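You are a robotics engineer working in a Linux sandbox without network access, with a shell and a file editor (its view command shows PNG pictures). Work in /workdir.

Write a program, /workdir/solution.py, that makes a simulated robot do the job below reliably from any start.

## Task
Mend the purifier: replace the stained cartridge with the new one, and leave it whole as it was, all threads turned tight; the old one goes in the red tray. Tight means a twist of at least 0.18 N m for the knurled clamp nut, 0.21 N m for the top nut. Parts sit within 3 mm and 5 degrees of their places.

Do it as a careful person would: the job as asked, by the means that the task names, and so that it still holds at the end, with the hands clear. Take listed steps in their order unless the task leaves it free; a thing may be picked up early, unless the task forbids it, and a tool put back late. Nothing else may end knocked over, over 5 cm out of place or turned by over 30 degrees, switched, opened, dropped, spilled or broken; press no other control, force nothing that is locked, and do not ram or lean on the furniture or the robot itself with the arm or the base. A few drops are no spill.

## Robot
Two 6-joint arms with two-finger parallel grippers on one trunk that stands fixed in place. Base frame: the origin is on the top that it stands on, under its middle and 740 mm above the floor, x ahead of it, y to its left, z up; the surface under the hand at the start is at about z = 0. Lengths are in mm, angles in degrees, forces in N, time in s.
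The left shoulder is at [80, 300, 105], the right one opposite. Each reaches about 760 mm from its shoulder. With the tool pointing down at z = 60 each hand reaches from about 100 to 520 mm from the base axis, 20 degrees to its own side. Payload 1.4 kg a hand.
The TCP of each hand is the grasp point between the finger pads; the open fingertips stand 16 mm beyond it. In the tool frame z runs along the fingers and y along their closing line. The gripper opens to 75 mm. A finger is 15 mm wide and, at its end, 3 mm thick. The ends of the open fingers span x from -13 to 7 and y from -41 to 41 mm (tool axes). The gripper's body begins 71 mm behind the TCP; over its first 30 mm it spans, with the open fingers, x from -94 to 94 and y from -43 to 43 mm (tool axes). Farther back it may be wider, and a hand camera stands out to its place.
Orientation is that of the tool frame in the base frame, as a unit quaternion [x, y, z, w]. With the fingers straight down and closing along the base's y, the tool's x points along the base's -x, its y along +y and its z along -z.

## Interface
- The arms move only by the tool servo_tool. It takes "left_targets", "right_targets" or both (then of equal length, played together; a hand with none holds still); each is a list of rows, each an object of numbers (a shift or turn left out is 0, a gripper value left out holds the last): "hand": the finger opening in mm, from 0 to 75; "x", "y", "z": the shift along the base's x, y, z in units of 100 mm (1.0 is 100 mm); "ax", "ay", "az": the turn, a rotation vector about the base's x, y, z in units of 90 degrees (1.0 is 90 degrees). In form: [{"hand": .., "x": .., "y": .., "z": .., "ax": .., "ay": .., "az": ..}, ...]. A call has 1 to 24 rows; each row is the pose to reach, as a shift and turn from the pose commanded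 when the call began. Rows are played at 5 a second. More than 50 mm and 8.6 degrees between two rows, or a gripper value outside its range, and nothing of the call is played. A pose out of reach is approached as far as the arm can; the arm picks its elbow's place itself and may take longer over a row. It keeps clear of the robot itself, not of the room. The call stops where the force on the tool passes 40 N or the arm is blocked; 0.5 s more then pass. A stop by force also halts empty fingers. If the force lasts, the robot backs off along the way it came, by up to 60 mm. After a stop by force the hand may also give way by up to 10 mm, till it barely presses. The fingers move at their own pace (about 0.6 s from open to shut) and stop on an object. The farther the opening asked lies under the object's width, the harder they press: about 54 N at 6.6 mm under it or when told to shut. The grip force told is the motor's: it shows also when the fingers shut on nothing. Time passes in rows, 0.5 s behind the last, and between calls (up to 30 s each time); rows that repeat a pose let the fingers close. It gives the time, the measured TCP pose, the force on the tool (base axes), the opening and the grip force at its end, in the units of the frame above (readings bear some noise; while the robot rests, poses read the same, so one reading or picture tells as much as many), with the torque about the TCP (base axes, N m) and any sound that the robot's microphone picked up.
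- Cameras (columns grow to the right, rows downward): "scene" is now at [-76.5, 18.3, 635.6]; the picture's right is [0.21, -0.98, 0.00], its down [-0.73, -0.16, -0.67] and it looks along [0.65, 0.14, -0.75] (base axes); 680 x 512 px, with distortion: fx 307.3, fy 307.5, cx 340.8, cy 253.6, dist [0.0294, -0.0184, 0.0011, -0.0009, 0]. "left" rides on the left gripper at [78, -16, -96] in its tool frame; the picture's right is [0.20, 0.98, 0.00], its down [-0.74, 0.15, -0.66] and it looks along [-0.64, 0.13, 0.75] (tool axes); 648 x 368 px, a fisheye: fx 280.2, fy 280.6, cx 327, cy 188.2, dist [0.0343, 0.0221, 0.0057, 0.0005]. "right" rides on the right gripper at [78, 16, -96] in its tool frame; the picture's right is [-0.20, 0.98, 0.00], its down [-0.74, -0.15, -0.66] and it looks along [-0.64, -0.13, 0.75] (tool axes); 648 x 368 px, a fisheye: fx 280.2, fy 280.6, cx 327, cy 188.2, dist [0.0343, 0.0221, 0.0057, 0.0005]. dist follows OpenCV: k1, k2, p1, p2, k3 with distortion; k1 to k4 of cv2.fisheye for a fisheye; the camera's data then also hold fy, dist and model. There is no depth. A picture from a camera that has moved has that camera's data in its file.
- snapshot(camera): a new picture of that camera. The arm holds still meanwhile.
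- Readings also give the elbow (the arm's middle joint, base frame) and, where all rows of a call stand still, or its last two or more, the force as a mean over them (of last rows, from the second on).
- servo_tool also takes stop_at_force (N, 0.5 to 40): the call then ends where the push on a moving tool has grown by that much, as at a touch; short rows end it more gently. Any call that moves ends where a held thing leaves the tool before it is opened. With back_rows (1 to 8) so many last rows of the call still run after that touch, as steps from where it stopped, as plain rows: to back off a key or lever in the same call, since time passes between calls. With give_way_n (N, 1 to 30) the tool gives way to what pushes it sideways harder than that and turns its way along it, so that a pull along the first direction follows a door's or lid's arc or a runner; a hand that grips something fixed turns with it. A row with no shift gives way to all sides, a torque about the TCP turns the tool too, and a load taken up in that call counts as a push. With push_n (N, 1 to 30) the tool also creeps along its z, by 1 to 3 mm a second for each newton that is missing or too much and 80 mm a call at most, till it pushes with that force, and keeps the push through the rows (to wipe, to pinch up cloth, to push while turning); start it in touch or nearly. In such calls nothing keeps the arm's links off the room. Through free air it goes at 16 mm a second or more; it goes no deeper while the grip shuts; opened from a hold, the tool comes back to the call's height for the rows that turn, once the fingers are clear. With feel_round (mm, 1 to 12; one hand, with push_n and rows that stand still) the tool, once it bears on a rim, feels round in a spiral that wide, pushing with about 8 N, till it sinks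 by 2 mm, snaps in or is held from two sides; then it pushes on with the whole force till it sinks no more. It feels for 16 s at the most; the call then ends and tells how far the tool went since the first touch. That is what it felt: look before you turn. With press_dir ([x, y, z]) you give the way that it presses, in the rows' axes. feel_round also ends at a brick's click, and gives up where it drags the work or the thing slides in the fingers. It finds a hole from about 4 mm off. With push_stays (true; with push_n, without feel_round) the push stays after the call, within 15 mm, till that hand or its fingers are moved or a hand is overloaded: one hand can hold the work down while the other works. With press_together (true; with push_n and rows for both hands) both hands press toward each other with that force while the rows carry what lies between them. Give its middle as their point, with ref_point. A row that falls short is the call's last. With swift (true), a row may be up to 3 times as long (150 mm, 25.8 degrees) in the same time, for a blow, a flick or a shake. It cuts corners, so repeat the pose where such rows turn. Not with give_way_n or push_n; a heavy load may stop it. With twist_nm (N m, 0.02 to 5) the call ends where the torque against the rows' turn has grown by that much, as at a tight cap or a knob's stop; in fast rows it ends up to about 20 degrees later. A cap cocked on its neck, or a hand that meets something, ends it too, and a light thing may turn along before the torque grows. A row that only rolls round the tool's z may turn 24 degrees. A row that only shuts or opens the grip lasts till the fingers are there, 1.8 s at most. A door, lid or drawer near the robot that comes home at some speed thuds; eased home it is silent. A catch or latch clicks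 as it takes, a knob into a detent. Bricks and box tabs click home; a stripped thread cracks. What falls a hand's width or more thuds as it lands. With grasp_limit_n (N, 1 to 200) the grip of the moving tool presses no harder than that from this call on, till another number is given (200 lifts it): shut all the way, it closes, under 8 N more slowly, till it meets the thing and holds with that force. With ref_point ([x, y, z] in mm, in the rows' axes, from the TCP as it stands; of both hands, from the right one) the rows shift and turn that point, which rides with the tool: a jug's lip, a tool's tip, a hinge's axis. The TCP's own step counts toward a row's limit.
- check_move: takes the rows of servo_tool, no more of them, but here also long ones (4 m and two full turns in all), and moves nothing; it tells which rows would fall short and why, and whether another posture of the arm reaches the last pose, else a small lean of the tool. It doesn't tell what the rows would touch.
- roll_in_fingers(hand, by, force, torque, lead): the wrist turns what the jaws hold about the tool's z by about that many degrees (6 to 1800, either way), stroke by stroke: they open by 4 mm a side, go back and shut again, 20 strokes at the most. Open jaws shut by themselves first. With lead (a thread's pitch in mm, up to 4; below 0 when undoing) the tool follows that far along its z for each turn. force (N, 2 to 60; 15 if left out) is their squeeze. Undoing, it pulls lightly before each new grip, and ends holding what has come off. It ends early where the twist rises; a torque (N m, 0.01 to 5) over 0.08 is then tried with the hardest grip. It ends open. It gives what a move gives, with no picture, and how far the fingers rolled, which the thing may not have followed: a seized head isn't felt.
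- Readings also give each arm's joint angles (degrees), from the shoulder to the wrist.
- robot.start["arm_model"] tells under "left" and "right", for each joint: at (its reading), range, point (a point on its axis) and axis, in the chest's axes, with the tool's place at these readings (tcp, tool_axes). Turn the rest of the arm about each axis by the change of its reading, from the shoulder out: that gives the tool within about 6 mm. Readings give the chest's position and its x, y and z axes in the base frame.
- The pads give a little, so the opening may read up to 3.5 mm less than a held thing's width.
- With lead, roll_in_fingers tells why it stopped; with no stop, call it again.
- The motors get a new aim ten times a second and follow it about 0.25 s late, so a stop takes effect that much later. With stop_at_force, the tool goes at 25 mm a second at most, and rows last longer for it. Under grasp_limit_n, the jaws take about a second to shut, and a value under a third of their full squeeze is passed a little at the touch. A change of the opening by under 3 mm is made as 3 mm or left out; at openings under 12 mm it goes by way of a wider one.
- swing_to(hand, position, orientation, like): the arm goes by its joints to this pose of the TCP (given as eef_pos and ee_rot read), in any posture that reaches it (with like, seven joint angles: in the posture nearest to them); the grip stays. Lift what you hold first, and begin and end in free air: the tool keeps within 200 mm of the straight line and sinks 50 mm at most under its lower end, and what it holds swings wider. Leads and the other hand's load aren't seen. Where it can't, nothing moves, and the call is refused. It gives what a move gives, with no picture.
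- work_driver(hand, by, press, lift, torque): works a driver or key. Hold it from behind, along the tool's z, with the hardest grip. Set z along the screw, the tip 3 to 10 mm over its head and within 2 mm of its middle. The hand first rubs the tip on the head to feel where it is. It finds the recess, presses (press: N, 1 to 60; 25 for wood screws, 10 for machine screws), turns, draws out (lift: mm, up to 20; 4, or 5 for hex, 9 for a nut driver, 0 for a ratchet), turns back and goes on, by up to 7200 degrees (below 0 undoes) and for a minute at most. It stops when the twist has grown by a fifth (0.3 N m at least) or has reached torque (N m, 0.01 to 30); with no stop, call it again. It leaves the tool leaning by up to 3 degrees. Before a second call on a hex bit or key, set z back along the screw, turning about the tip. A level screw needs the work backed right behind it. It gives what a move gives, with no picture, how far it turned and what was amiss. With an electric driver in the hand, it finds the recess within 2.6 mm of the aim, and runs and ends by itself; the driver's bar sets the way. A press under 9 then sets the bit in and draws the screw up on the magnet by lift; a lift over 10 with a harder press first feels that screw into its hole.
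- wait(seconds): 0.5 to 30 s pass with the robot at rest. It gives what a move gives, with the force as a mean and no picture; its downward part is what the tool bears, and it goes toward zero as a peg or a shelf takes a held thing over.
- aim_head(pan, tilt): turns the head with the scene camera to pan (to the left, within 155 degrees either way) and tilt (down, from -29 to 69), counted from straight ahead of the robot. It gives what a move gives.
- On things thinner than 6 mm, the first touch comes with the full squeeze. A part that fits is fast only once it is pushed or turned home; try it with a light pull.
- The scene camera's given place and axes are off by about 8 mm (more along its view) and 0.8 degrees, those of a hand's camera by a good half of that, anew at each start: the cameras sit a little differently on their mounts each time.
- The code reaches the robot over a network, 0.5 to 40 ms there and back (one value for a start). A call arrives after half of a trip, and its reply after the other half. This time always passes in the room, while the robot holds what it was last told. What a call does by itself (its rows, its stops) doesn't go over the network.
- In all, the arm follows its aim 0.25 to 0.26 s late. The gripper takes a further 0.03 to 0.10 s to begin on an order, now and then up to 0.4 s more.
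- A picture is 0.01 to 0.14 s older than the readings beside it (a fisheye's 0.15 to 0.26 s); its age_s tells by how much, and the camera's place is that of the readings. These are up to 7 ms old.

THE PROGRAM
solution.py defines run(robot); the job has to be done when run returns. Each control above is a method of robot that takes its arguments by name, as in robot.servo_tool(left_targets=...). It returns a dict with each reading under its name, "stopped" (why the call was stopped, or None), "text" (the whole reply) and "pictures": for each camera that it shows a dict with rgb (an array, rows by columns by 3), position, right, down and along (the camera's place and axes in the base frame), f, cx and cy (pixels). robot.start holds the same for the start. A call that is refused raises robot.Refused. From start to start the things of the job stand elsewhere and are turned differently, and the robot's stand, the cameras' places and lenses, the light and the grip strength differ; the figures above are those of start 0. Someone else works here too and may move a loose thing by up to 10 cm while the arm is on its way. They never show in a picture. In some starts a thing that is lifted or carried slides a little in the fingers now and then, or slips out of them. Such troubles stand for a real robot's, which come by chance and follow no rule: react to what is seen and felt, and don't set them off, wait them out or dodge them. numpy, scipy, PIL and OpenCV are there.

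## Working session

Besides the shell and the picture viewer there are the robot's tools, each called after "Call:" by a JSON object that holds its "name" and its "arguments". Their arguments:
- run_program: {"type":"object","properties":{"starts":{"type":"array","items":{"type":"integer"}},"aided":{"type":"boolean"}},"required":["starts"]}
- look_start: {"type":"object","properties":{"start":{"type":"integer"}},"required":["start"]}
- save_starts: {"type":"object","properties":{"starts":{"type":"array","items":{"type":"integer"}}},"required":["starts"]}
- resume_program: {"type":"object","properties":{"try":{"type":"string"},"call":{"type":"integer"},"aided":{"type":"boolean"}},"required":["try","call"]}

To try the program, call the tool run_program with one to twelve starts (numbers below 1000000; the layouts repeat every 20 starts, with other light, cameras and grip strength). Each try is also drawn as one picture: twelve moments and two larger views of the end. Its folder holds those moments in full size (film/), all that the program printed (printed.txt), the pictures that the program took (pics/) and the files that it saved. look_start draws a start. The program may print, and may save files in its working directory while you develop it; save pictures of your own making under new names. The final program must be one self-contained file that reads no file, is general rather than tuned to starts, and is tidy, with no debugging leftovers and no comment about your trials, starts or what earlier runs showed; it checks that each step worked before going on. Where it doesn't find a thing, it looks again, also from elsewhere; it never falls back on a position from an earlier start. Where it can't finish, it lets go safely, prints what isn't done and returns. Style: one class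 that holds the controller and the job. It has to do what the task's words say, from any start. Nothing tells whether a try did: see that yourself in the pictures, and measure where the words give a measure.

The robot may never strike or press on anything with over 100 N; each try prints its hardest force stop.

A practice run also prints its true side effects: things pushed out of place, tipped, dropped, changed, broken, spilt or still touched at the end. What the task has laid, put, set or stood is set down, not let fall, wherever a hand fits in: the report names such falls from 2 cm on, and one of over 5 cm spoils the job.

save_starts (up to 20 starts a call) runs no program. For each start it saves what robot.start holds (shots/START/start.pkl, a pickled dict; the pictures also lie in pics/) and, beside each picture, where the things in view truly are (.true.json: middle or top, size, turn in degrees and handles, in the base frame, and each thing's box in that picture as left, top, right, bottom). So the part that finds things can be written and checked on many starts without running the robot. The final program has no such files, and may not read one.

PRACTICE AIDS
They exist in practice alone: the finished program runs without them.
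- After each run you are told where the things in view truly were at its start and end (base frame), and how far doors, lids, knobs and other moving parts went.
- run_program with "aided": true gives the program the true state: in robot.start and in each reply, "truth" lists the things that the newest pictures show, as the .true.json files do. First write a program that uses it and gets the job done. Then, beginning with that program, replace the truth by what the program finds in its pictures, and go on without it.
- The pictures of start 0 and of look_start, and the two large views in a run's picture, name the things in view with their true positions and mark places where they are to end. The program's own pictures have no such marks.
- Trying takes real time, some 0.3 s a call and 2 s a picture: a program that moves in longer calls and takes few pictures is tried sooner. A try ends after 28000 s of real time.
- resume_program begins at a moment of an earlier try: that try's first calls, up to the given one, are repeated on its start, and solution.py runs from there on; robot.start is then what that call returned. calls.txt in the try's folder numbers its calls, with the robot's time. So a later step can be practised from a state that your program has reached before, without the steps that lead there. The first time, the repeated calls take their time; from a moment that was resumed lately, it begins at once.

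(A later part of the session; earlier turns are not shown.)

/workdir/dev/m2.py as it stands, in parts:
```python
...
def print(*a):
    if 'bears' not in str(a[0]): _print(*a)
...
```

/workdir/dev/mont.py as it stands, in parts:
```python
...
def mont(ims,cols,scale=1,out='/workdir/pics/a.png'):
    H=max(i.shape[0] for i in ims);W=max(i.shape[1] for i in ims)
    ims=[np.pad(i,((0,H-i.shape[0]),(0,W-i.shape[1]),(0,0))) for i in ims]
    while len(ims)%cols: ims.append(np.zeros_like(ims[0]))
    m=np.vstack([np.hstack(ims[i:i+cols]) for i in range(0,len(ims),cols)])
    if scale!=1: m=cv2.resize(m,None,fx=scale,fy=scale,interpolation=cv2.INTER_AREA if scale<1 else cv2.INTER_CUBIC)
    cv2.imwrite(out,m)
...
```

Call:
{"name": "run_program", "arguments": {"starts": [120,121,122,123,124,125,126,127,128,129,130,131], "aided": false}}

```text
start 120: the program ran to its end; ended at 758 s after 440 calls; force stops 0; side effects: none; picture: runs/035_start120/film.png
truly, at the start (base frame, mm): purifier foot middle [288.0, 121.0, 72.0], turned -60.0 degrees; new cartridge middle [345.0, 313.0, 43.0], turned 16.0 degrees; purifier housing middle [282.0, 131.0, 79.0], turned -60.0 degrees; top nut middle [282.0, 131.0, 143.0], turned -60.0 degrees; scrap top [306.0, -109.0, 4.0], turned -112.0 degrees; spare board middle [310.0, 340.0, 10.0], turned -90.0 degrees; purifier leaflet middle [584.0, 268.0, 133.0], turned -92.0 degrees; red tray middle [306.0, -109.0, 15.0], turned -112.0 degrees
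truly, at the end (base frame, mm): purifier foot middle [287.0, 120.0, 72.0], turned -60.0 degrees; purifier housing middle [281.0, 132.0, 79.0], turned -61.0 degrees; top nut middle [281.0, 130.0, 143.0], turned -3.0 degrees; stained cartridge middle [307.0, -107.0, 39.0], turned -80.0 degrees; scrap top [306.0, -109.0, 4.0], turned -112.0 degrees; spare board middle [310.0, 340.0, 10.0], turned -90.0 degrees; red tray middle [306.0, -109.0, 15.0], turned -112.0 degrees; purifier leaflet middle [584.0, 268.0, 133.0], turned -92.0 degrees
The clamp nut bears a twist of 0.45 N m.
The top nut bears a twist of 0.42 N m.
The purifier is mended.

start 121: the program ran to its end; ended at 850 s after 481 calls; force stops 0; side effects: none; picture: runs/035_start121/film.png
truly, at the start (base frame, mm): purifier foot middle [242.0, -68.0, 72.0], turned -122.0 degrees; new cartridge middle [276.0, 286.0, 19.0], turned -169.0 degrees; purifier housing middle [248.0, -58.0, 79.0], turned -122.0 degrees; top nut middle [248.0, -58.0, 143.0], turned -122.0 degrees; scrap top [245.0, -307.0, 4.0], turned -64.0 degrees; purifier leaflet middle [542.0, 209.0, 133.0], turned -87.0 degrees; red tray middle [245.0, -307.0, 15.0], turned -64.0 degrees; spare board middle [260.0, 190.0, 10.0], turned -90.0 degrees
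truly, at the end (base frame, mm): purifier foot middle [244.0, -71.0, 72.0], turned -120.0 degrees; purifier housing middle [249.0, -61.0, 79.0], turned -130.0 degrees; top nut middle [250.0, -61.0, 143.0], turned -58.0 degrees; stained cartridge middle [242.0, -308.0, 39.0], turned 128.0 degrees; scrap top [245.0, -307.0, 4.0], turned -64.0 degrees; red tray middle [245.0, -307.0, 15.0], turned -64.0 degrees; spare board middle [260.0, 190.0, 10.0], turned -90.0 degrees; purifier leaflet middle [542.0, 209.0, 133.0], turned -87.0 degrees
The clamp nut bears a twist of 0.51 N m.
The top nut bears a twist of 0.40 N m.
The purifier is mended.

start 122: the program ran to its end; ended at 787 s after 440 calls; force stops 0; side effects: none; picture: runs/035_start122/film.png
truly, at the start (base frame, mm): purifier foot middle [243.0, 77.0, 72.0], turned -132.0 degrees; new cartridge middle [331.0, 277.0, 43.0], turned -117.0 degrees; purifier housing middle [251.0, 86.0, 79.0], turned -132.0 degrees; top nut middle [251.0, 86.0, 143.0], turned -132.0 degrees; scrap top [304.0, -193.0, 4.0], turned -63.0 degrees; spare board middle [310.0, 240.0, 10.0], turned -90.0 degrees; red tray middle [304.0, -193.0, 15.0], turned -63.0 degrees; purifier leaflet middle [603.0, 161.0, 133.0], turned -85.0 degrees
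truly, at the end (base frame, mm): purifier foot middle [243.0, 76.0, 72.0], turned -133.0 degrees; purifier housing middle [251.0, 86.0, 79.0], turned -118.0 degrees; top nut middle [251.0, 85.0, 143.0], turned -82.0 degrees; stained cartridge middle [304.0, -194.0, 39.0], turned 173.0 degrees; scrap top [304.0, -193.0, 4.0], turned -63.0 degrees; spare board middle [310.0, 240.0, 10.0], turned -90.0 degrees; red tray middle [304.0, -193.0, 15.0], turned -63.0 degrees; purifier leaflet middle [603.0, 161.0, 133.0], turned -85.0 degrees
The clamp nut bears a twist of 0.49 N m.
The top nut bears a twist of 0.50 N m.
The purifier is mended.

start 123: the program ran to its end; ended at 799 s after 449 calls; force stops 0; side effects: none; picture: runs/035_start123/film.png
truly, at the start (base frame, mm): purifier foot middle [191.0, 89.0, 72.0], turned -99.0 degrees; new cartridge middle [404.0, 274.0, 19.0], turned 93.0 degrees; purifier housing middle [193.0, 101.0, 79.0], turned -99.0 degrees; top nut middle [193.0, 101.0, 143.0], turned -99.0 degrees; scrap top [306.0, -205.0, 4.0], turned -68.0 degrees; spare board middle [310.0, 240.0, 10.0], turned -90.0 degrees; red tray middle [306.0, -205.0, 15.0], turned -68.0 degrees; purifier leaflet middle [599.0, 234.0, 133.0], turned -85.0 degrees
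truly, at the end (base frame, mm): purifier foot middle [188.0, 93.0, 72.0], turned -95.0 degrees; purifier housing middle [190.0, 106.0, 79.0], turned -97.0 degrees; top nut middle [189.0, 105.0, 143.0], turned -44.0 degrees; stained cartridge middle [307.0, -204.0, 39.0], turned -162.0 degrees; scrap top [306.0, -205.0, 4.0], turned -68.0 degrees; spare board middle [310.0, 240.0, 10.0], turned -90.0 degrees; red tray middle [306.0, -205.0, 15.0], turned -68.0 degrees; purifier leaflet middle [599.0, 234.0, 133.0], turned -85.0 degrees
The clamp nut bears a twist of 0.45 N m.
The top nut bears a twist of 0.46 N m.
The purifier is mended.

start 124: the program ran to its end; ended at 803 s after 445 calls; force stops 0; side effects: none; picture: runs/035_start124/film.png
truly, at the start (base frame, mm): purifier foot middle [372.0, -52.0, 72.0], turned -64.0 degrees; new cartridge middle [327.0, 158.0, 43.0], turned 100.0 degrees; purifier housing middle [367.0, -41.0, 79.0], turned -64.0 degrees; top nut middle [367.0, -41.0, 143.0], turned -64.0 degrees; scrap top [306.0, -307.0, 4.0], turned -91.0 degrees; red tray middle [306.0, -307.0, 15.0], turned -91.0 degrees; spare board middle [310.0, 190.0, 10.0], turned -90.0 degrees; purifier leaflet middle [583.0, 167.0, 133.0], turned -90.0 degrees
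truly, at the end (base frame, mm): purifier foot middle [372.0, -52.0, 72.0], turned -64.0 degrees; new cartridge middle [367.0, -42.0, 59.0], turned 78.0 degrees; pressure disc middle [368.0, -40.0, 100.0], turned -51.0 degrees; purifier housing middle [368.0, -40.0, 79.0], turned -60.0 degrees; knurled clamp nut middle [367.0, -41.0, 113.0], turned -54.0 degrees; top nut middle [367.0, -41.0, 143.0], turned -81.0 degrees; stained cartridge middle [305.0, -307.0, 39.0], turned -94.0 degrees; scrap top [306.0, -307.0, 4.0], turned -91.0 degrees; red tray middle [306.0, -307.0, 15.0], turned -91.0 degrees; spare board middle [310.0, 190.0, 10.0], turned -90.0 degrees; purifier leaflet middle [583.0, 167.0, 133.0], turned -90.0 degrees
The clamp nut bears a twist of 0.50 N m.
The top nut bears a twist of 0.39 N m.
The purifier is mended.

start 125: the program ran to its end; ended at 736 s after 418 calls; force stops 0; side effects: none; picture: runs/035_start125/film.png
truly, at the start (base frame, mm): purifier foot middle [347.0, 128.0, 72.0], turned -77.0 degrees; new cartridge middle [296.0, 394.0, 43.0], turned -64.0 degrees; purifier housing middle [344.0, 140.0, 79.0], turned -77.0 degrees; top nut middle [344.0, 140.0, 143.0], turned -77.0 degrees; scrap top [250.0, -129.0, 4.0], turned -73.0 degrees; purifier leaflet middle [555.0, 336.0, 133.0], turned -93.0 degrees; spare board middle [260.0, 390.0, 10.0], turned -90.0 degrees; red tray middle [250.0, -129.0, 15.0], turned -73.0 degrees
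truly, at the end (base frame, mm): purifier foot middle [346.0, 127.0, 72.0], turned -77.0 degrees; purifier housing middle [345.0, 140.0, 79.0], turned -79.0 degrees; top nut middle [344.0, 139.0, 143.0], turned -9.0 degrees; stained cartridge middle [251.0, -132.0, 39.0], turned -112.0 degrees; scrap top [250.0, -129.0, 4.0], turned -73.0 degrees; spare board middle [260.0, 390.0, 10.0], turned -90.0 degrees; red tray middle [250.0, -129.0, 15.0], turned -73.0 degrees; purifier leaflet middle [555.0, 336.0, 133.0], turned -93.0 degrees
The clamp nut bears a twist of 0.54 N m.
The top nut bears a twist of 0.46 N m.
The purifier is mended.

start 126: the program ran to its end; ended at 864 s after 541 calls; force stops 0; side effects: none; picture: runs/035_start126/film.png
truly, at the start (base frame, mm): purifier foot middle [196.0, 102.0, 72.0], turned -63.0 degrees; new cartridge middle [233.0, 316.0, 43.0], turned 71.0 degrees; purifier housing middle [191.0, 113.0, 79.0], turned -63.0 degrees; top nut middle [191.0, 113.0, 143.0], turned -63.0 degrees; scrap top [219.0, -164.0, 4.0], turned -113.0 degrees; purifier leaflet middle [488.0, 324.0, 133.0], turned -94.0 degrees; spare board middle [210.0, 340.0, 10.0], turned -90.0 degrees; red tray middle [219.0, -164.0, 15.0], turned -113.0 degrees
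truly, at the end (base frame, mm): purifier foot middle [190.0, 109.0, 72.0], turned -65.0 degrees; purifier housing middle [185.0, 120.0, 79.0], turned -72.0 degrees; top nut middle [185.0, 120.0, 143.0], turned -98.0 degrees; stained cartridge middle [222.0, -163.0, 39.0], turned -116.0 degrees; scrap top [219.0, -164.0, 4.0], turned -113.0 degrees; spare board middle [210.0, 340.0, 10.0], turned -90.0 degrees; purifier leaflet middle [488.0, 324.0, 133.0], turned -94.0 degrees; red tray middle [219.0, -164.0, 15.0], turned -113.0 degrees
The clamp nut bears a twist of 0.37 N m.
The top nut bears a twist of 0.45 N m.
The purifier is mended.

start 127: the program ran to its end; ended at 806 s after 469 calls; force stops 0; side effects: none; picture: runs/035_start127/film.png
truly, at the start (base frame, mm): purifier foot middle [323.0, -17.0, 72.0], turned -115.0 degrees; new cartridge middle [280.0, 232.0, 43.0], turned 62.0 degrees; purifier housing middle [328.0, -7.0, 79.0], turned -115.0 degrees; top nut middle [328.0, -7.0, 143.0], turned -115.0 degrees; scrap top [246.0, -261.0, 4.0], turned -78.0 degrees; red tray middle [246.0, -261.0, 15.0], turned -78.0 degrees; spare board middle [260.0, 190.0, 10.0], turned -90.0 degrees; purifier leaflet middle [550.0, 27.0, 133.0], turned -83.0 degrees
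truly, at the end (base frame, mm): purifier foot middle [323.0, -17.0, 72.0], turned -115.0 degrees; purifier housing middle [328.0, -7.0, 79.0], turned -106.0 degrees; top nut middle [328.0, -6.0, 143.0], turned -141.0 degrees; stained cartridge middle [245.0, -261.0, 39.0], turned 150.0 degrees; scrap top [246.0, -261.0, 4.0], turned -78.0 degrees; red tray middle [246.0, -261.0, 15.0], turned -78.0 degrees; spare board middle [260.0, 190.0, 10.0], turned -90.0 degrees; purifier leaflet middle [550.0, 27.0, 133.0], turned -83.0 degrees
The clamp nut bears a twist of 0.52 N m.
The top nut bears a twist of 0.46 N m.
The purifier is mended.

start 128: the program ran to its end; ended at 825 s after 475 calls; force stops 0; side effects: none; picture: runs/035_start128/film.png
truly, at the start (base frame, mm): purifier foot middle [400.0, 132.0, 72.0], turned -91.0 degrees; new cartridge middle [327.0, 438.0, 19.0], turned 17.0 degrees; purifier housing middle [400.0, 144.0, 79.0], turned -91.0 degrees; top nut middle [400.0, 144.0, 143.0], turned -91.0 degrees; scrap top [296.0, -116.0, 4.0], turned -88.0 degrees; spare board middle [310.0, 340.0, 10.0], turned -90.0 degrees; purifier leaflet middle [607.0, 230.0, 133.0], turned -93.0 degrees; red tray middle [296.0, -116.0, 15.0], turned -88.0 degrees
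truly, at the end (base frame, mm): purifier foot middle [401.0, 132.0, 72.0], turned -91.0 degrees; purifier housing middle [400.0, 145.0, 79.0], turned -84.0 degrees; top nut middle [401.0, 144.0, 143.0], turned -112.0 degrees; stained cartridge middle [294.0, -115.0, 39.0], turned -111.0 degrees; scrap top [296.0, -116.0, 4.0], turned -88.0 degrees; spare board middle [310.0, 340.0, 10.0], turned -90.0 degrees; red tray middle [296.0, -116.0, 15.0], turned -88.0 degrees; purifier leaflet middle [607.0, 230.0, 133.0], turned -93.0 degrees
The clamp nut bears a twist of 0.48 N m.
The top nut bears a twist of 0.49 N m.
The purifier is mended.

start 129: the program ran to its end; ended at 1201 s after 656 calls; force stops 2, the hardest at 41 N; side effects: none; picture: runs/035_start129/film.png
truly, at the start (base frame, mm): purifier foot middle [156.0, -28.0, 72.0], turned -80.0 degrees; new cartridge middle [240.0, 153.0, 43.0], turned -125.0 degrees; purifier housing middle [154.0, -16.0, 79.0], turned -80.0 degrees; top nut middle [154.0, -16.0, 143.0], turned -80.0 degrees; scrap top [217.0, -327.0, 4.0], turned -99.0 degrees; purifier leaflet middle [494.0, 151.0, 133.0], turned -89.0 degrees; red tray middle [217.0, -327.0, 15.0], turned -99.0 degrees; spare board middle [210.0, 190.0, 10.0], turned -90.0 degrees
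truly, at the end (base frame, mm): purifier foot middle [159.0, -27.0, 72.0], turned -80.0 degrees; purifier housing middle [156.0, -16.0, 79.0], turned -93.0 degrees; top nut middle [157.0, -15.0, 143.0], turned -139.0 degrees; stained cartridge middle [216.0, -329.0, 39.0], turned 140.0 degrees; scrap top [217.0, -327.0, 4.0], turned -99.0 degrees; red tray middle [217.0, -327.0, 15.0], turned -99.0 degrees; spare board middle [210.0, 190.0, 10.0], turned -90.0 degrees; purifier leaflet middle [495.0, 151.0, 133.0], turned -89.0 degrees
Setback: the housing slipped out of the fingers.
Setback: the clamp nut slipped out of the fingers.
Setback: the left hand was stopped.
Setback: the left hand was stopped.
The clamp nut bears a twist of 0.51 N m.
Setback: the housing doesn't go down the rod.
The top nut bears a twist of 0.42 N m.
The purifier is mended.

start 130: the program ran to its end; ended at 770 s after 457 calls; force stops 0; side effects: none; picture: runs/035_start130/film.png
truly, at the start (base frame, mm): purifier foot middle [399.0, 112.0, 72.0], turned -90.0 degrees; new cartridge middle [310.0, 340.0, 43.0], turned -90.0 degrees; purifier housing middle [399.0, 125.0, 79.0], turned -90.0 degrees; top nut middle [399.0, 125.0, 143.0], turned -90.0 degrees; scrap top [317.0, -77.0, 4.0], turned -104.0 degrees; spare board middle [310.0, 340.0, 10.0], turned -90.0 degrees; purifier leaflet middle [591.0, 157.0, 133.0], turned -95.0 degrees; red tray middle [317.0, -77.0, 15.0], turned -104.0 degrees
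truly, at the end (base frame, mm): purifier foot middle [398.0, 113.0, 72.0], turned -91.0 degrees; purifier housing middle [398.0, 126.0, 79.0], turned -96.0 degrees; top nut middle [398.0, 125.0, 143.0], turned -140.0 degrees; stained cartridge middle [314.0, -77.0, 39.0], turned -118.0 degrees; scrap top [317.0, -77.0, 4.0], turned -104.0 degrees; spare board middle [309.0, 339.0, 10.0], turned -90.0 degrees; red tray middle [317.0, -77.0, 15.0], turned -104.0 degrees; purifier leaflet middle [591.0, 157.0, 133.0], turned -95.0 degrees
The clamp nut bears a twist of 0.44 N m.
The top nut bears a twist of 0.40 N m.
The purifier is mended.

start 131: the program ran to its end; ended at 805 s after 468 calls; force stops 0; side effects: none; picture: runs/035_start131/film.png
truly, at the start (base frame, mm): purifier foot middle [145.0, 84.0, 72.0], turned -61.0 degrees; new cartridge middle [260.0, 290.0, 43.0], turned -90.0 degrees; purifier housing middle [139.0, 95.0, 79.0], turned -61.0 degrees; top nut middle [139.0, 95.0, 143.0], turned -61.0 degrees; scrap top [260.0, -195.0, 4.0], turned -66.0 degrees; spare board middle [260.0, 290.0, 10.0], turned -90.0 degrees; purifier leaflet middle [556.0, 207.0, 133.0], turned -90.0 degrees; red tray middle [260.0, -195.0, 15.0], turned -66.0 degrees
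truly, at the end (base frame, mm): purifier foot middle [144.0, 86.0, 72.0], turned -60.0 degrees; purifier housing middle [138.0, 98.0, 79.0], turned -62.0 degrees; top nut middle [138.0, 97.0, 143.0], turned -88.0 degrees; stained cartridge middle [259.0, -196.0, 39.0], turned -167.0 degrees; scrap top [260.0, -195.0, 4.0], turned -66.0 degrees; spare board middle [259.0, 290.0, 10.0], turned -90.0 degrees; red tray middle [260.0, -195.0, 15.0], turned -66.0 degrees; purifier leaflet middle [556.0, 207.0, 133.0], turned -90.0 degrees
The clamp nut bears a twist of 0.48 N m.
The top nut bears a twist of 0.40 N m.
The purifier is mended.
```

View /workdir/runs/035_start129/film.png

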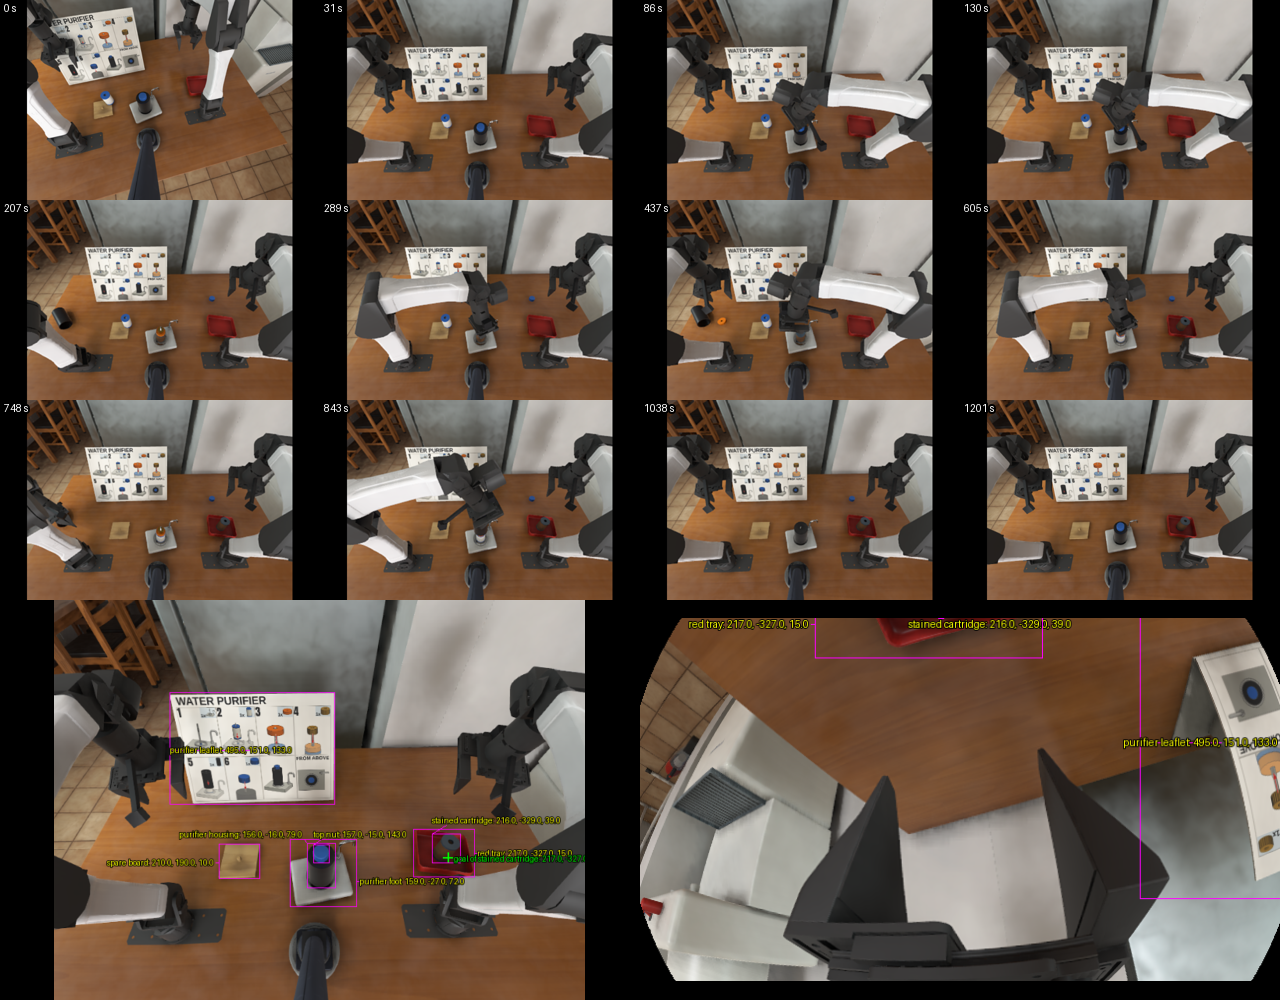

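View /workdir/runs/035_start124/film.png

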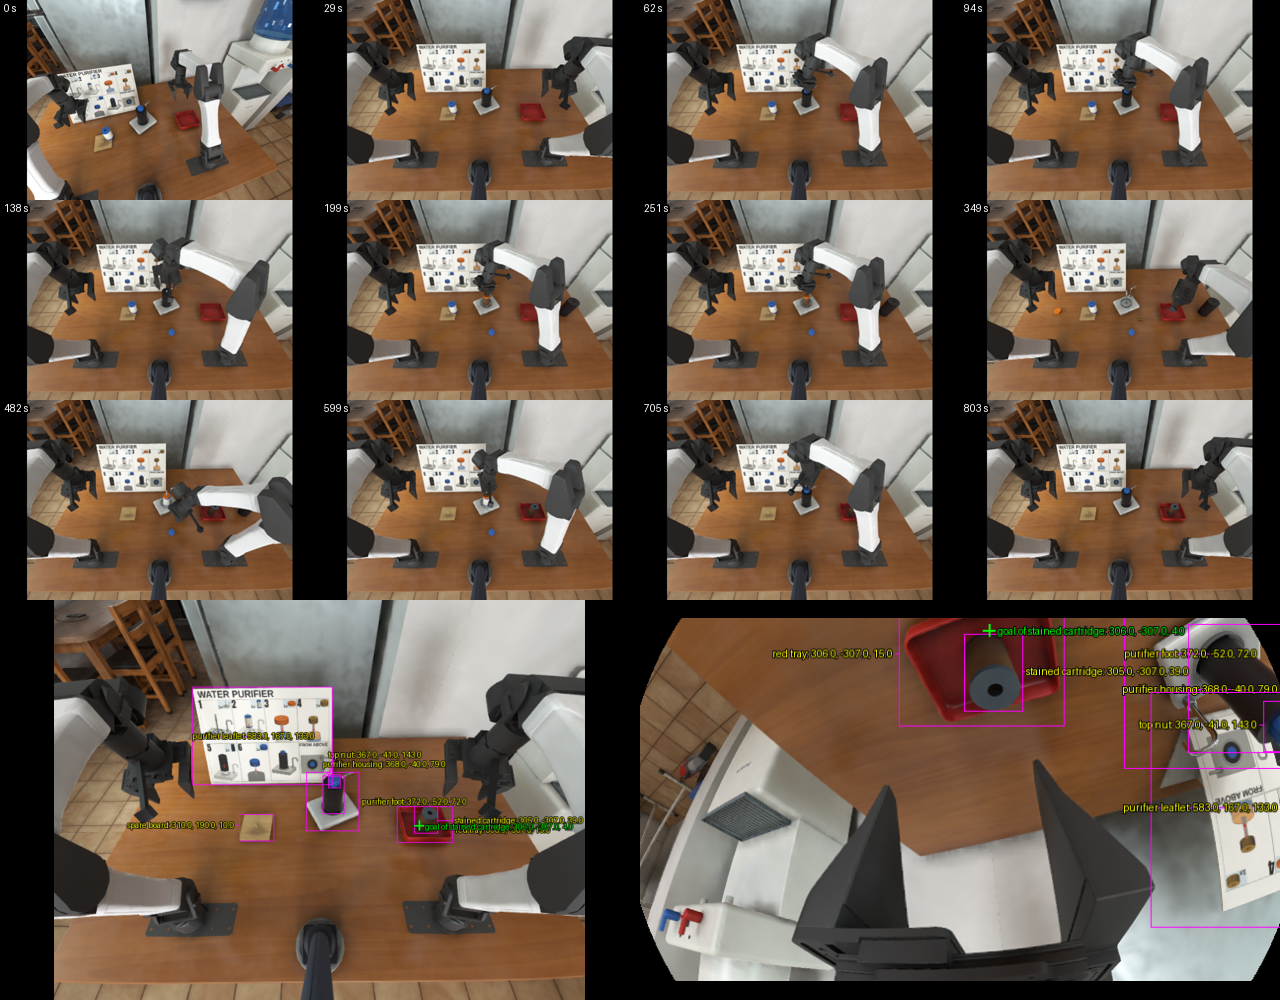

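```bash
cd /workdir/runs/035_start129; ls; cat printed.txt; ls pics | head -20; ls pics | wc -l; head -5 calls.txt; grep -n -iE "stop|left the|thud|crack|click" calls.txt | cut -c1-260 | head -30; cat /workdir/dev/mont.py
```

```text
calls.txt
film
film.png
pics
printed.txt
solution.py
Setback: the housing slipped out of the fingers.
Setback: the clamp nut slipped out of the fingers.
Setback: the left hand was stopped.
Setback: the left hand was stopped.
The clamp nut bears a twist of 0.51 N m.
Setback: the housing doesn't go down the rod.
The top nut bears a twist of 0.42 N m.
The purifier is mended.
000_left.json
000_left.png
000_right.json
000_right.png
000_scene.json
000_scene.png
005_left.json
005_left.png
008_left.json
008_left.png
010_left.json
010_left.png
015_right.json
015_right.png
017_right.json
017_right.png
019_right.json
019_right.png
020_scene.json
020_scene.png
208
1 1.2 s aim_head
2 2.5 s servo_tool
3 3.9 s servo_tool
4 4.7 s servo_tool
5 4.7 s snapshot
import sys,cv2,numpy as np,pickle
def load(f):
    if f.endswith('.pkl'):
        p=pickle.load(open(f,'rb'))['pic']; im=p['rgb'][:,:,::-1]
    else: im=cv2.imread(f)
    if im.shape[0]==368: im=im[::-1,::-1]
    im=im.copy(); cv2.putText(im,f.split('/')[-1],(4,14),0,0.5,(0,255,255),1)
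    return im
def mont(ims,cols,scale=1,out='/workdir/pics/a.png'):
    H=max(i.shape[0] for i in ims);W=max(i.shape[1] for i in ims)
    ims=[np.pad(i,((0,H-i.shape[0]),(0,W-i.shape[1]),(0,0))) for i in ims]
    while len(ims)%cols: ims.append(np.zeros_like(ims[0]))
    m=np.vstack([np.hstack(ims[i:i+cols]) for i in range(0,len(ims),cols)])
    if scale!=1: m=cv2.resize(m,None,fx=scale,fy=scale,interpolation=cv2.INTER_AREA if scale<1 else cv2.INTER_CUBIC)
    cv2.imwrite(out,m)
if __name__=='__main__':
    mont([load(f) for f in sys.argv[3:]],int(sys.argv[1]),float(sys.argv[2]))
```

```bash
cd /workdir/dev; ls -t *.py | head -30; cat ../runs/035_start120/pics/$(ls ../runs/035_start120/pics | grep left.json | tail -1); ls ../runs/035_start120/pics | grep png | tr '\n' ' '; sed -n 300,345p ../runs/035_start120/calls.txt | tr '\n' ';'
```

```text
final_11.py
_all.py
q7.py
m2.py
m1.py
q6.py
q5.py
q4.py
q3.py
q2.py
q1.py
k1.py
final_10b.py
e5.py
dbg.py
e4.py
c2.py
c1.py
r7.py
e3.py
y3.py
e2.py
y2.py
e1.py
y1.py
h3.py
h2.py
h1.py
t8.py
n5.py
{"position": [172.3, 161.8, 235.1], "right": [0.2379, 0.9675, -0.0856], "down": [0.4663, -0.0366, 0.8838], "along": [0.852, -0.2502, -0.4599], "f": 280.2, "cx": 327.0, "cy": 188.2, "fy": 280.6, "dist": [0.0343, 0.0221, 0.0057, 0.0005], "model": "fisheye", "age_s": 0.22}000_left.png 000_right.png 000_scene.png 005_left.png 008_left.png 010_left.png 014_right.png 017_right.png 019_right.png 020_scene.png 022_scene.png 024_left.png 028_right.png 032_left.png 036_left.png 084_left.png 086_left.png 095_left.png 098_left.png 102_left.png 105_left.png 114_left.png 116_left.png 147_left.png 160_left.png 163_left.png 170_left.png 173_left.png 180_left.png 182_left.png 191_left.png 193_left.png 200_left.png 203_left.png 210_left.png 213_left.png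 217_left.png 222_left.png 224_left.png 226_left.png 252_left.png 255_left.png 258_left.png 262_left.png 269_left.png 272_left.png 274_left.png 285_left.png 290_left.png 293_left.png 297_left.png 300_left.png 306_left.png 309_left.png 311_left.png 316_left.png 324_left.png 360_left.png 362_left.png 364_left.png 366_left.png 368_left.png 370_left.png 372_left.png 375_left.png 378_left.png 380_left.png 383_left.png 389_left.png 392_left.png 395_left.png 398_left.png 421_left.png 424_left.png 427_left.png 431_left.png 437_left.png 440_left.png 441_left.png 447_left.png 490_left.png 300 500.6 s servo_tool;301 502.9 s servo_tool;302 506.3 s servo_tool;303 508.6 s servo_tool;304 512.0 s servo_tool;305 517.3 s servo_tool;306 520.1 s servo_tool;307 525.4 s servo_tool;308 528.1 s servo_tool;309 533.5 s servo_tool;310 536.2 s servo_tool;311 541.6 s servo_tool;312 544.4 s servo_tool;313 549.6 s servo_tool;314 549.7 s snapshot;315 551.3 s servo_tool;316 551.4 s snapshot;317 553.0 s servo_tool;318 553.0 s snapshot;319 554.8 s servo_tool;320 554.8 s snapshot;321 556.6 s servo_tool;322 556.6 s snapshot;323 558.5 s servo_tool;324 558.5 s snapshot;325 560.3 s servo_tool;326 560.3 s snapshot;327 562.2 s servo_tool;328 562.2 s snapshot;329 563.8 s servo_tool;330 565.5 s servo_tool;331 565.5 s snapshot;332 571.1 s servo_tool;333 571.1 s snapshot;334 574.0 s servo_tool;335 575.3 s servo_tool;336 575.3 s snapshot;337 576.7 s servo_tool;338 577.6 s servo_tool;339 578.6 s servo_tool;340 580.0 s servo_tool;341 581.9 s servo_tool;342 581.9 s snapshot;343 587.8 s servo_tool;344 589.1 s servo_tool;345 589.2 s snapshot;
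```

```bash
cd /workdir/dev; cat > inner.py <<'E'
import sys,glob,os,re,json,cv2,numpy as np
from mont import mont
ims=[]
for d in sys.argv[1:]:
    calls=[l.split() for l in open(d+'/calls.txt') if l.strip()]
    snaps=[(int(c[0]),float(c[1])) for c in calls if c[3]=='snapshot']
    pics=sorted([f for f in glob.glob(d+'/pics/*.png') if not os.path.basename(f).startswith('000')],key=lambda f:int(os.path.basename(f).split('_')[0]))
    if len(pics)!=len(snaps): print(d,'count',len(pics),len(snaps))
    gaps=[k for k in range(1,len(snaps)) if snaps[k][0]-snaps[k-1][0]>=12 and snaps[k][1]-snaps[k-1][1]>22]
    print(d,[(snaps[k][0],int(snaps[k][1]-snaps[k-1][1])) for k in gaps])
    # last gap that ends at least 35 calls before the next one begins
    k=[a for a,b in zip(gaps,gaps[1:]) if snaps[b-1][0]-snaps[a][0]>35][-1]
    for j in (k,):
        im=cv2.imread(pics[j])[::-1,::-1][:,140:510].copy()
        cv2.putText(im,d.split('start')[-1]+' '+os.path.basename(pics[j]),(4,14),0,0.5,(0,255,255),1); ims.append(im)
mont(ims,4,1)
E
python inner.py ../runs/035_start1*
```

```text
../runs/035_start120 [(64, 86), (117, 63), (213, 22), (314, 100), (438, 105)]
../runs/035_start121 [(92, 87), (160, 88), (256, 24), (363, 110), (479, 107)]
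../runs/035_start122 [(67, 90), (131, 89), (332, 110), (438, 101)]
../runs/035_start123 [(83, 80), (155, 90), (340, 108), (381, 22), (447, 104)]
../runs/035_start124 [(70, 88), (142, 90), (343, 109), (444, 102)]
../runs/035_start125 [(68, 88), (128, 87), (214, 22), (313, 107), (352, 24), (417, 107)]
../runs/035_start126 [(75, 93), (135, 71), (233, 22), (335, 101), (539, 139)]
../runs/035_start127 [(79, 97), (155, 84), (353, 101), (467, 116)]
../runs/035_start128 [(92, 93), (161, 90), (249, 24), (360, 111), (442, 33), (473, 51)]
../runs/035_start129 [(77, 103), (181, 108), (294, 24), (403, 116), (483, 28), (570, 22), (654, 126)]
../runs/035_start130 [(73, 84), (137, 90), (226, 23), (425, 34), (455, 71)]
../runs/035_start131 [(71, 85), (141, 93), (339, 108), (466, 111)]
```

View /workdir/pics/a.png

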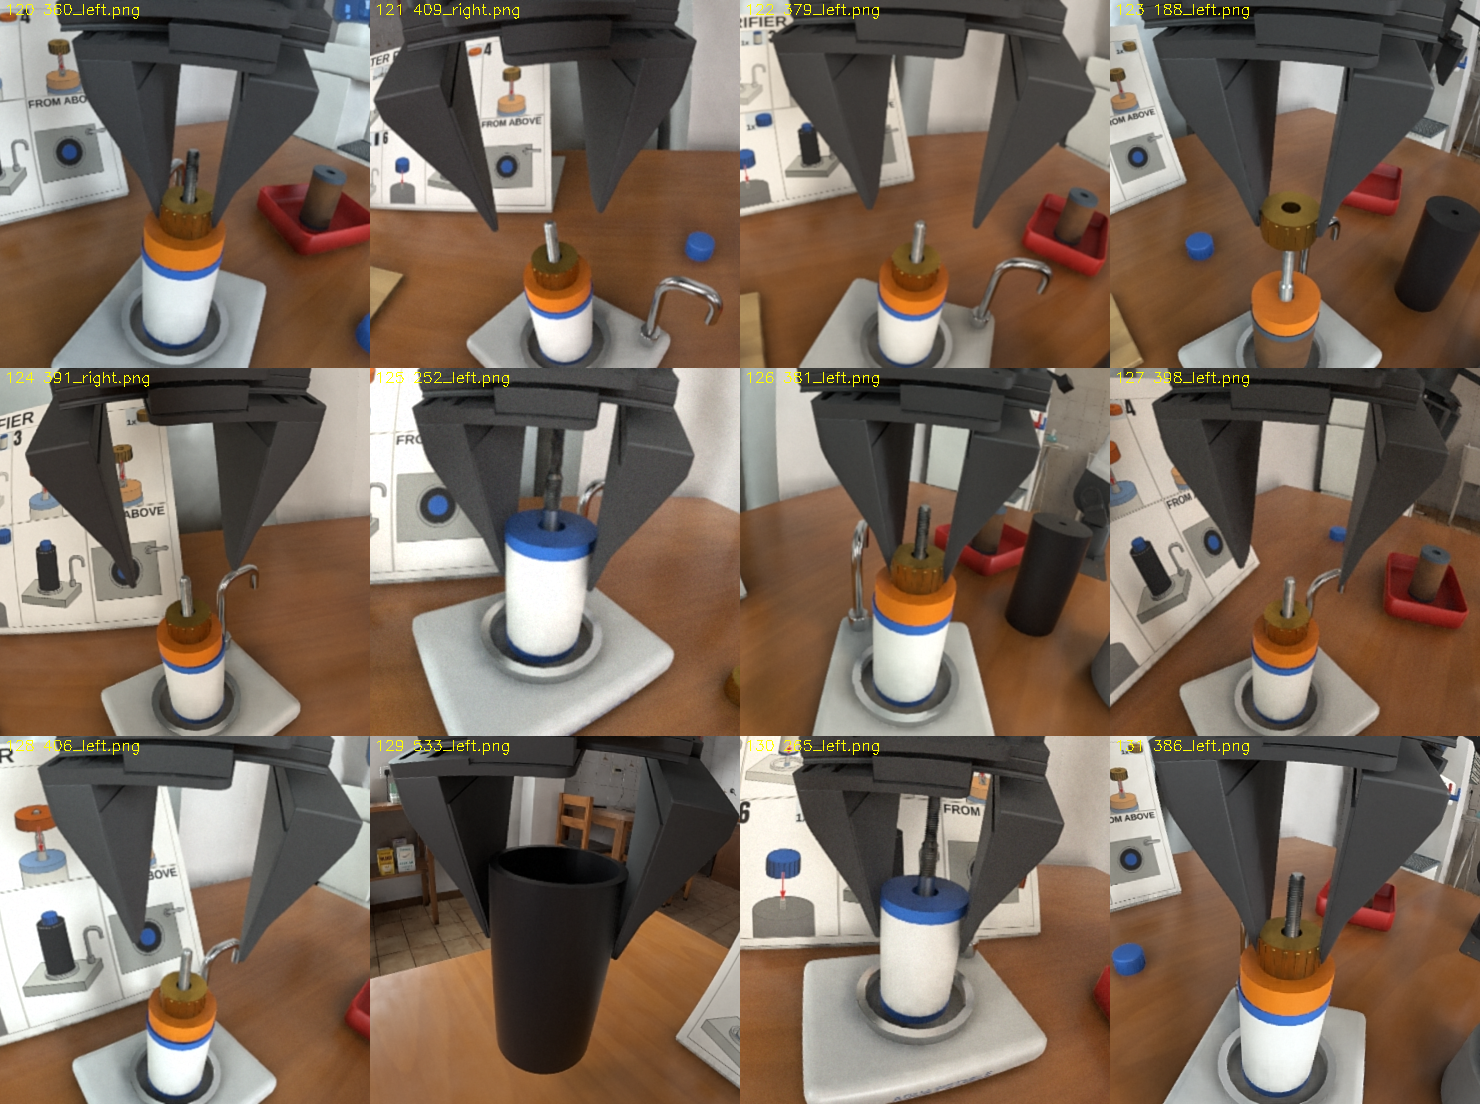

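```bash
cd /workdir/dev; cat > inner2.py <<'E'
import sys,glob,os,cv2
from mont import mont
ims=[]
for a in sys.argv[2:]:
    s,*cs=a.split(':'); d=glob.glob(f'/workdir/runs/{sys.argv[1]}_start{s}')[0]
    calls=[l.split() for l in open(d+'/calls.txt') if l.strip()]
    snaps=[int(c[0]) for c in calls if c[3]=='snapshot']
    pics=sorted([f for f in glob.glob(d+'/pics/*.png') if not os.path.basename(f).startswith('000')],key=lambda f:int(os.path.basename(f).split('_')[0]))
    for c in cs:
        j=next(k for k,n in enumerate(snaps) if n>=int(c))
        im=cv2.imread(pics[j])
        im=(im[::-1,::-1][:,140:510] if im.shape[0]==368 else cv2.resize(im,(370,279))).copy()
        cv2.putText(im,f'{s} call {snaps[j]}',(4,14),0,0.5,(0,255,255),1); ims.append(im)
mont(ims,4,1)
E
for s in 129 130 126; do echo $s; awk '$4=="snapshot"{printf "%s(%d) ",$1,$2}' ../runs/035_start$s/calls.txt; echo; done
python inner2.py 035 123:340 125:313 129:403 130:330
```

```text
129
5(4) 7(6) 9(7) 13(11) 15(12) 17(13) 18(13) 20(16) 22(21) 25(27) 28(35) 31(38) 77(141) 79(148) 87(157) 99(174) 103(177) 108(185) 111(192) 113(194) 116(208) 119(216) 122(230) 125(234) 129(247) 132(250) 181(358) 183(361) 185(363) 190(368) 192(373) 200(383) 204(387) 210(394) 221(414) 223(422) 231(437) 236(442) 242(450) 246(461) 252(471) 255(478) 260(483) 266(490) 268(494) 269(495) 294(519) 297(522) 300(530) 303(532) 308(538) 311(547) 313(549) 325(561) 328(565) 331(571) 335(574) 341(580) 344(585) 346(587) 355(596) 403(712) 406(749) 408(755) 409(756) 411(763) 414(767) 419(774) 422(783) 430(797) 434(803) 439(809) 443(821) 445(824) 453(833) 462(852) 471(870) 483(899) 490(909) 493(914) 499(920) 502(931) 510(949) 514(952) 520(959) 523(968) 532(983) 537(988) 542(993) 545(1002) 547(1005) 570(1028) 573(1033) 576(1039) 581(1044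) 586(1049) 589(1057) 591(1059) 596(1064) 599(1068) 654(1195) 
130
6(5) 8(7) 10(8) 14(12) 16(13) 18(14) 19(15) 21(17) 23(21) 28(28) 32(36) 37(40) 73(125) 75(130) 82(141) 84(143) 89(150) 92(158) 98(169) 101(172) 137(263) 139(267) 147(277) 150(280) 156(287) 159(293) 167(305) 171(310) 177(318) 181(324) 187(331) 190(338) 194(342) 199(347) 201(352) 202(353) 226(376) 229(380) 232(387) 236(390) 241(395) 244(402) 247(405) 257(414) 261(420) 264(424) 269(431) 271(432) 277(438) 280(443) 284(447) 293(456) 297(465) 302(477) 305(484) 310(496) 315(508) 320(520) 331(562) 333(564) 335(565) 337(567) 339(569) 341(571) 343(573) 346(576) 348(581) 352(585) 358(592) 361(600) 363(601) 383(621) 387(628) 390(634) 392(639) 396(643) 401(647) 403(653) 405(654) 411(660) 425(694) 455(766) 
126
5(4) 7(5) 9(7) 13(10) 15(11) 17(13) 18(13) 20(15) 23(21) 27(29) 31(37) 35(40) 75(134) 78(141) 86(154) 90(157) 96(165) 98(169) 105(179) 107(181) 135(253) 142(270) 144(274) 152(285) 155(288) 161(295) 165(303) 173(315) 177(319) 182(326) 185(334) 192(341) 195(348) 199(352) 205(358) 207(362) 209(364) 233(386) 236(390) 239(396) 243(400) 247(404) 250(412) 252(415) 264(428) 268(435) 271(439) 274(444) 278(448) 284(454) 287(459) 291(463) 300(472) 303(477) 335(578) 337(580) 339(581) 341(583) 343(585) 345(586) 347(588) 349(589) 351(591) 353(593) 355(594) 357(596) 359(597) 361(599) 363(601) 365(602) 367(604) 369(605) 371(607) 373(608) 375(610) 378(613) 389(625) 392(632) 397(638) 403(646) 405(651) 407(654) 409(659) 412(662) 434(683) 437(688) 440(694) 446(699) 452(705) 456(713) 458(715) 464(720) 539(860) 
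```

View /workdir/pics/a.png

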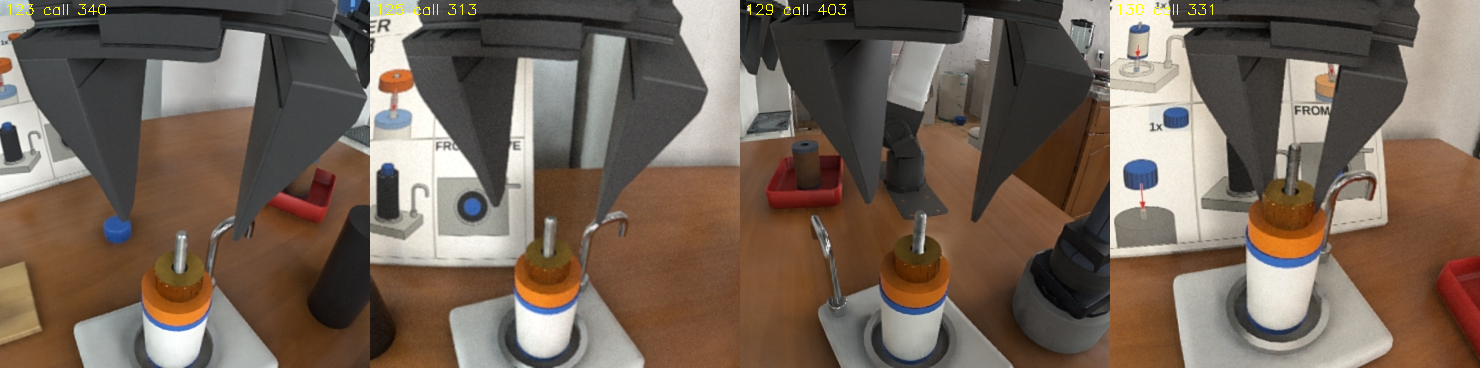

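```bash
cd /workdir/dev; cat m2.py; sed -n 178,212p ../runs/035_start129/calls.txt | tr '\n' ';'; python inner2.py 035 129:181:183:185:190:192:200:204:210
```

```text
import random
_print=print
def print(*a):
    if 'bears' not in str(a[0]): _print(*a)
class Dev2(Dev):
    """tightens each nut several times and measures what undoes it in the same grip"""
    def turn(self,nut,*a,**k):
        self.nut=nut; return Dev.turn(self,nut,*a,**k)
    def state(self): return {}
    def breakaway(self):
        hand=self.held.hand; nut=self.nut; h=nut.heading; rows=[]; bore=self.reading[hand+'_ft_torque'][2]
        for k in [0,1,2,3,4,5,6.5,8,10,13,17,22,28]:
            if h+k>nut.last: break
            self.play(hand,[self.on_axis(nut.height-3,h+k)]*3,touching=True); nut.heading=h+k
            rows.append((wrapped(heading_of(self.tool(hand))-h),self.reading[hand+'_ft_torque'][2]))
        a,t=np.array(rows).T
        self.say('BREAK',self.held.name,'turn',a.round(1).tolist(),'Tz',t.tolist(),'w',self.opening(hand))
        self.res.setdefault(self.held.name,[]).append(f'{bore:.2f}/{-t.min():.2f}')
    def cycles(self,name,n):
        global THREAD_TURNS
        heading=self.grip_on_rod(name); keep=THREAD_TURNS; nut=self.start_turning(heading); mid=heading
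        for _ in range(n):
            self.regrip(nut,nut.first); self.turn(nut,min(nut.last,nut.first+self.rng.uniform(35,75)),0,5); heading=nut.last-self.rng.uniform(0,15); self.regrip(nut,heading)
            THREAD_TURNS=-0.1; self.screw_on(heading,-1); THREAD_TURNS=keep
            self.say('  DONE'); self.sight_purifier(self.held.hand,self.look(self.held.hand)); self.breakaway(); nut=self.nut
        self.regrip(nut,(nut.first+nut.last)/2); self.let_go(40); self.above_seat=0.0
def run(robot):
    m=Dev2(robot); m.res={}; m.rng=random.Random(int(robot.start['pictures']['scene']['rgb'].astype(float).sum()))
    try:
        m.step(); m.cycles('top nut',2)
        for _ in range(14):
            if m.stack[-1]=='clamp nut' and not m.held: break
            try: m.step()
            except RuntimeError as e: print(e)
        m.cycles('clamp nut',4)
    except BaseException: m.say(traceback.format_exc()[-300:],show=True)
    m.say('END',m.res,f'wall {time.time()-T0:.0f}',show=True)
178 356.1 s servo_tool;179 357.7 s servo_tool;180 358.9 s servo_tool;181 358.9 s snapshot;182 361.0 s servo_tool;183 361.1 s snapshot;184 363.1 s servo_tool;185 363.1 s snapshot;186 365.3 s servo_tool;187 366.3 s servo_tool;188 367.3 s servo_tool;189 368.8 s servo_tool;190 368.8 s snapshot;191 373.3 s servo_tool;192 373.3 s snapshot;193 374.8 s servo_tool;194 375.8 s servo_tool;195 377.1 s servo_tool;196 378.3 s servo_tool;197 379.2 s servo_tool;198 380.5 s servo_tool;199 383.8 s servo_tool;200 383.8 s snapshot;201 385.5 s servo_tool;202 386.8 s servo_tool;203 387.8 s servo_tool;204 387.8 s snapshot;205 389.4 s servo_tool;206 390.4 s servo_tool;207 391.3 s servo_tool;208 392.3 s servo_tool;209 394.2 s servo_tool;210 394.2 s snapshot;211 400.1 s servo_tool;212 403.3 s servo_tool;
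```

View /workdir/pics/a.png

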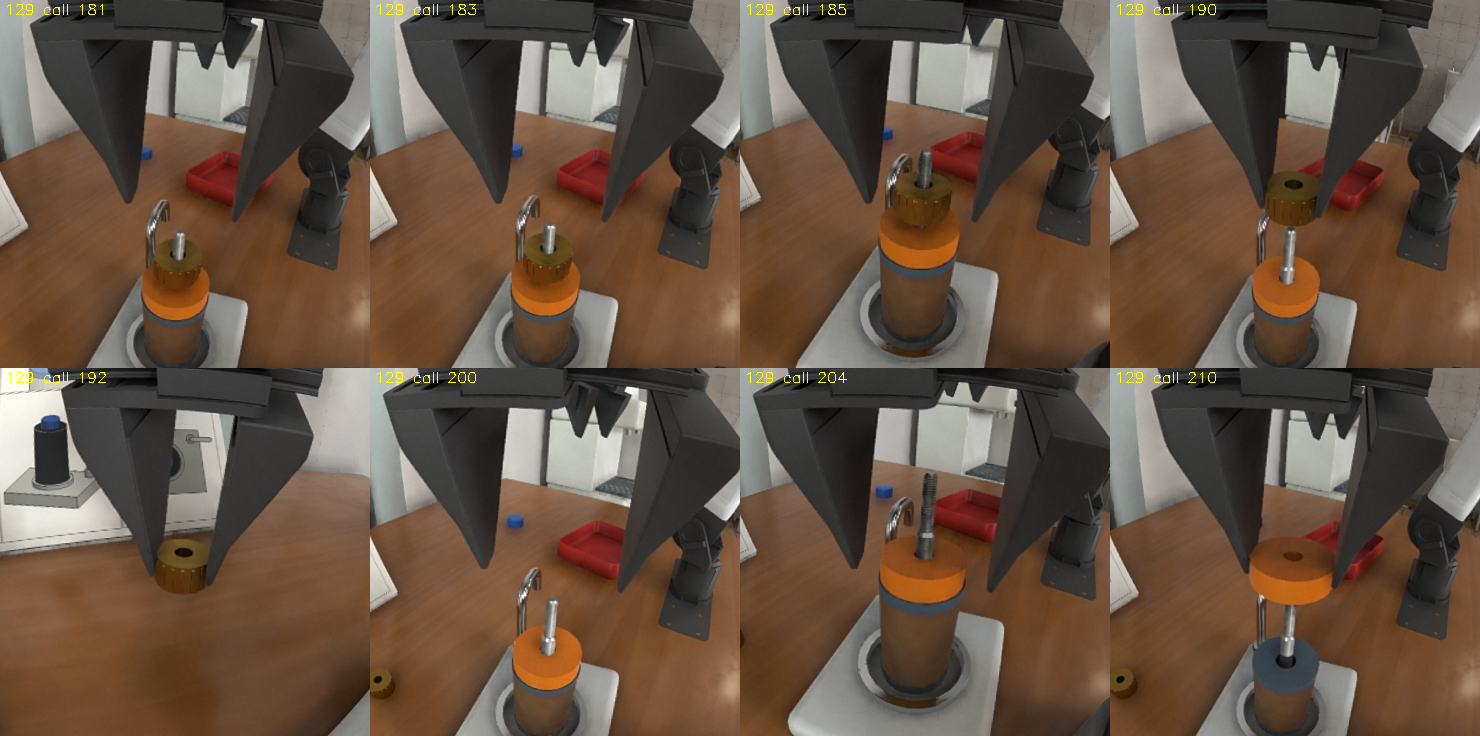

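```bash
cd /workdir/dev; python inner2.py 035 129:108:111:113:116:303:308:311:313:325:328:331:335; awk '$1>=296 && $1<=356 {printf "%s %s %s; ",$1,$2,substr($4,1,4)}' ../runs/035_start129/calls.txt
```

```text
296 522.9 serv; 297 522.9 snap; 298 529.4 serv; 299 530.3 serv; 300 530.4 snap; 301 531.8 serv; 302 532.9 serv; 303 532.9 snap; 304 534.3 serv; 305 535.3 serv; 306 536.7 serv; 307 538.0 serv; 308 538.1 snap; 309 545.2 serv; 310 547.6 serv; 311 547.6 snap; 312 549.2 serv; 313 549.2 snap; 314 551.2 serv; 315 552.6 serv; 316 553.5 serv; 317 554.4 serv; 318 555.4 serv; 319 556.3 serv; 320 557.3 serv; 321 558.2 serv; 322 559.1 serv; 323 560.1 serv; 324 561.0 serv; 325 561.1 snap; 326 563.9 serv; 327 565.8 serv; 328 565.8 snap; 329 568.0 serv; 330 571.1 serv; 331 571.1 snap; 332 572.5 serv; 333 573.7 serv; 334 574.6 serv; 335 574.6 snap; 336 576.0 serv; 337 577.0 serv; 338 577.9 serv; 339 578.9 serv; 340 580.2 serv; 341 580.2 snap; 342 584.9 serv; 343 585.8 serv; 344 585.9 snap; 345 587.6 serv; 346 587.6 snap; 347 589.6 serv; 348 591.0 serv; 349 592.0 serv; 350 592.9 serv; 351 593.8 serv; 352 594.8 serv; 353 595.7 serv; 354 596.7 serv; 355 596.7 snap; 356 600.0 serv; 
```

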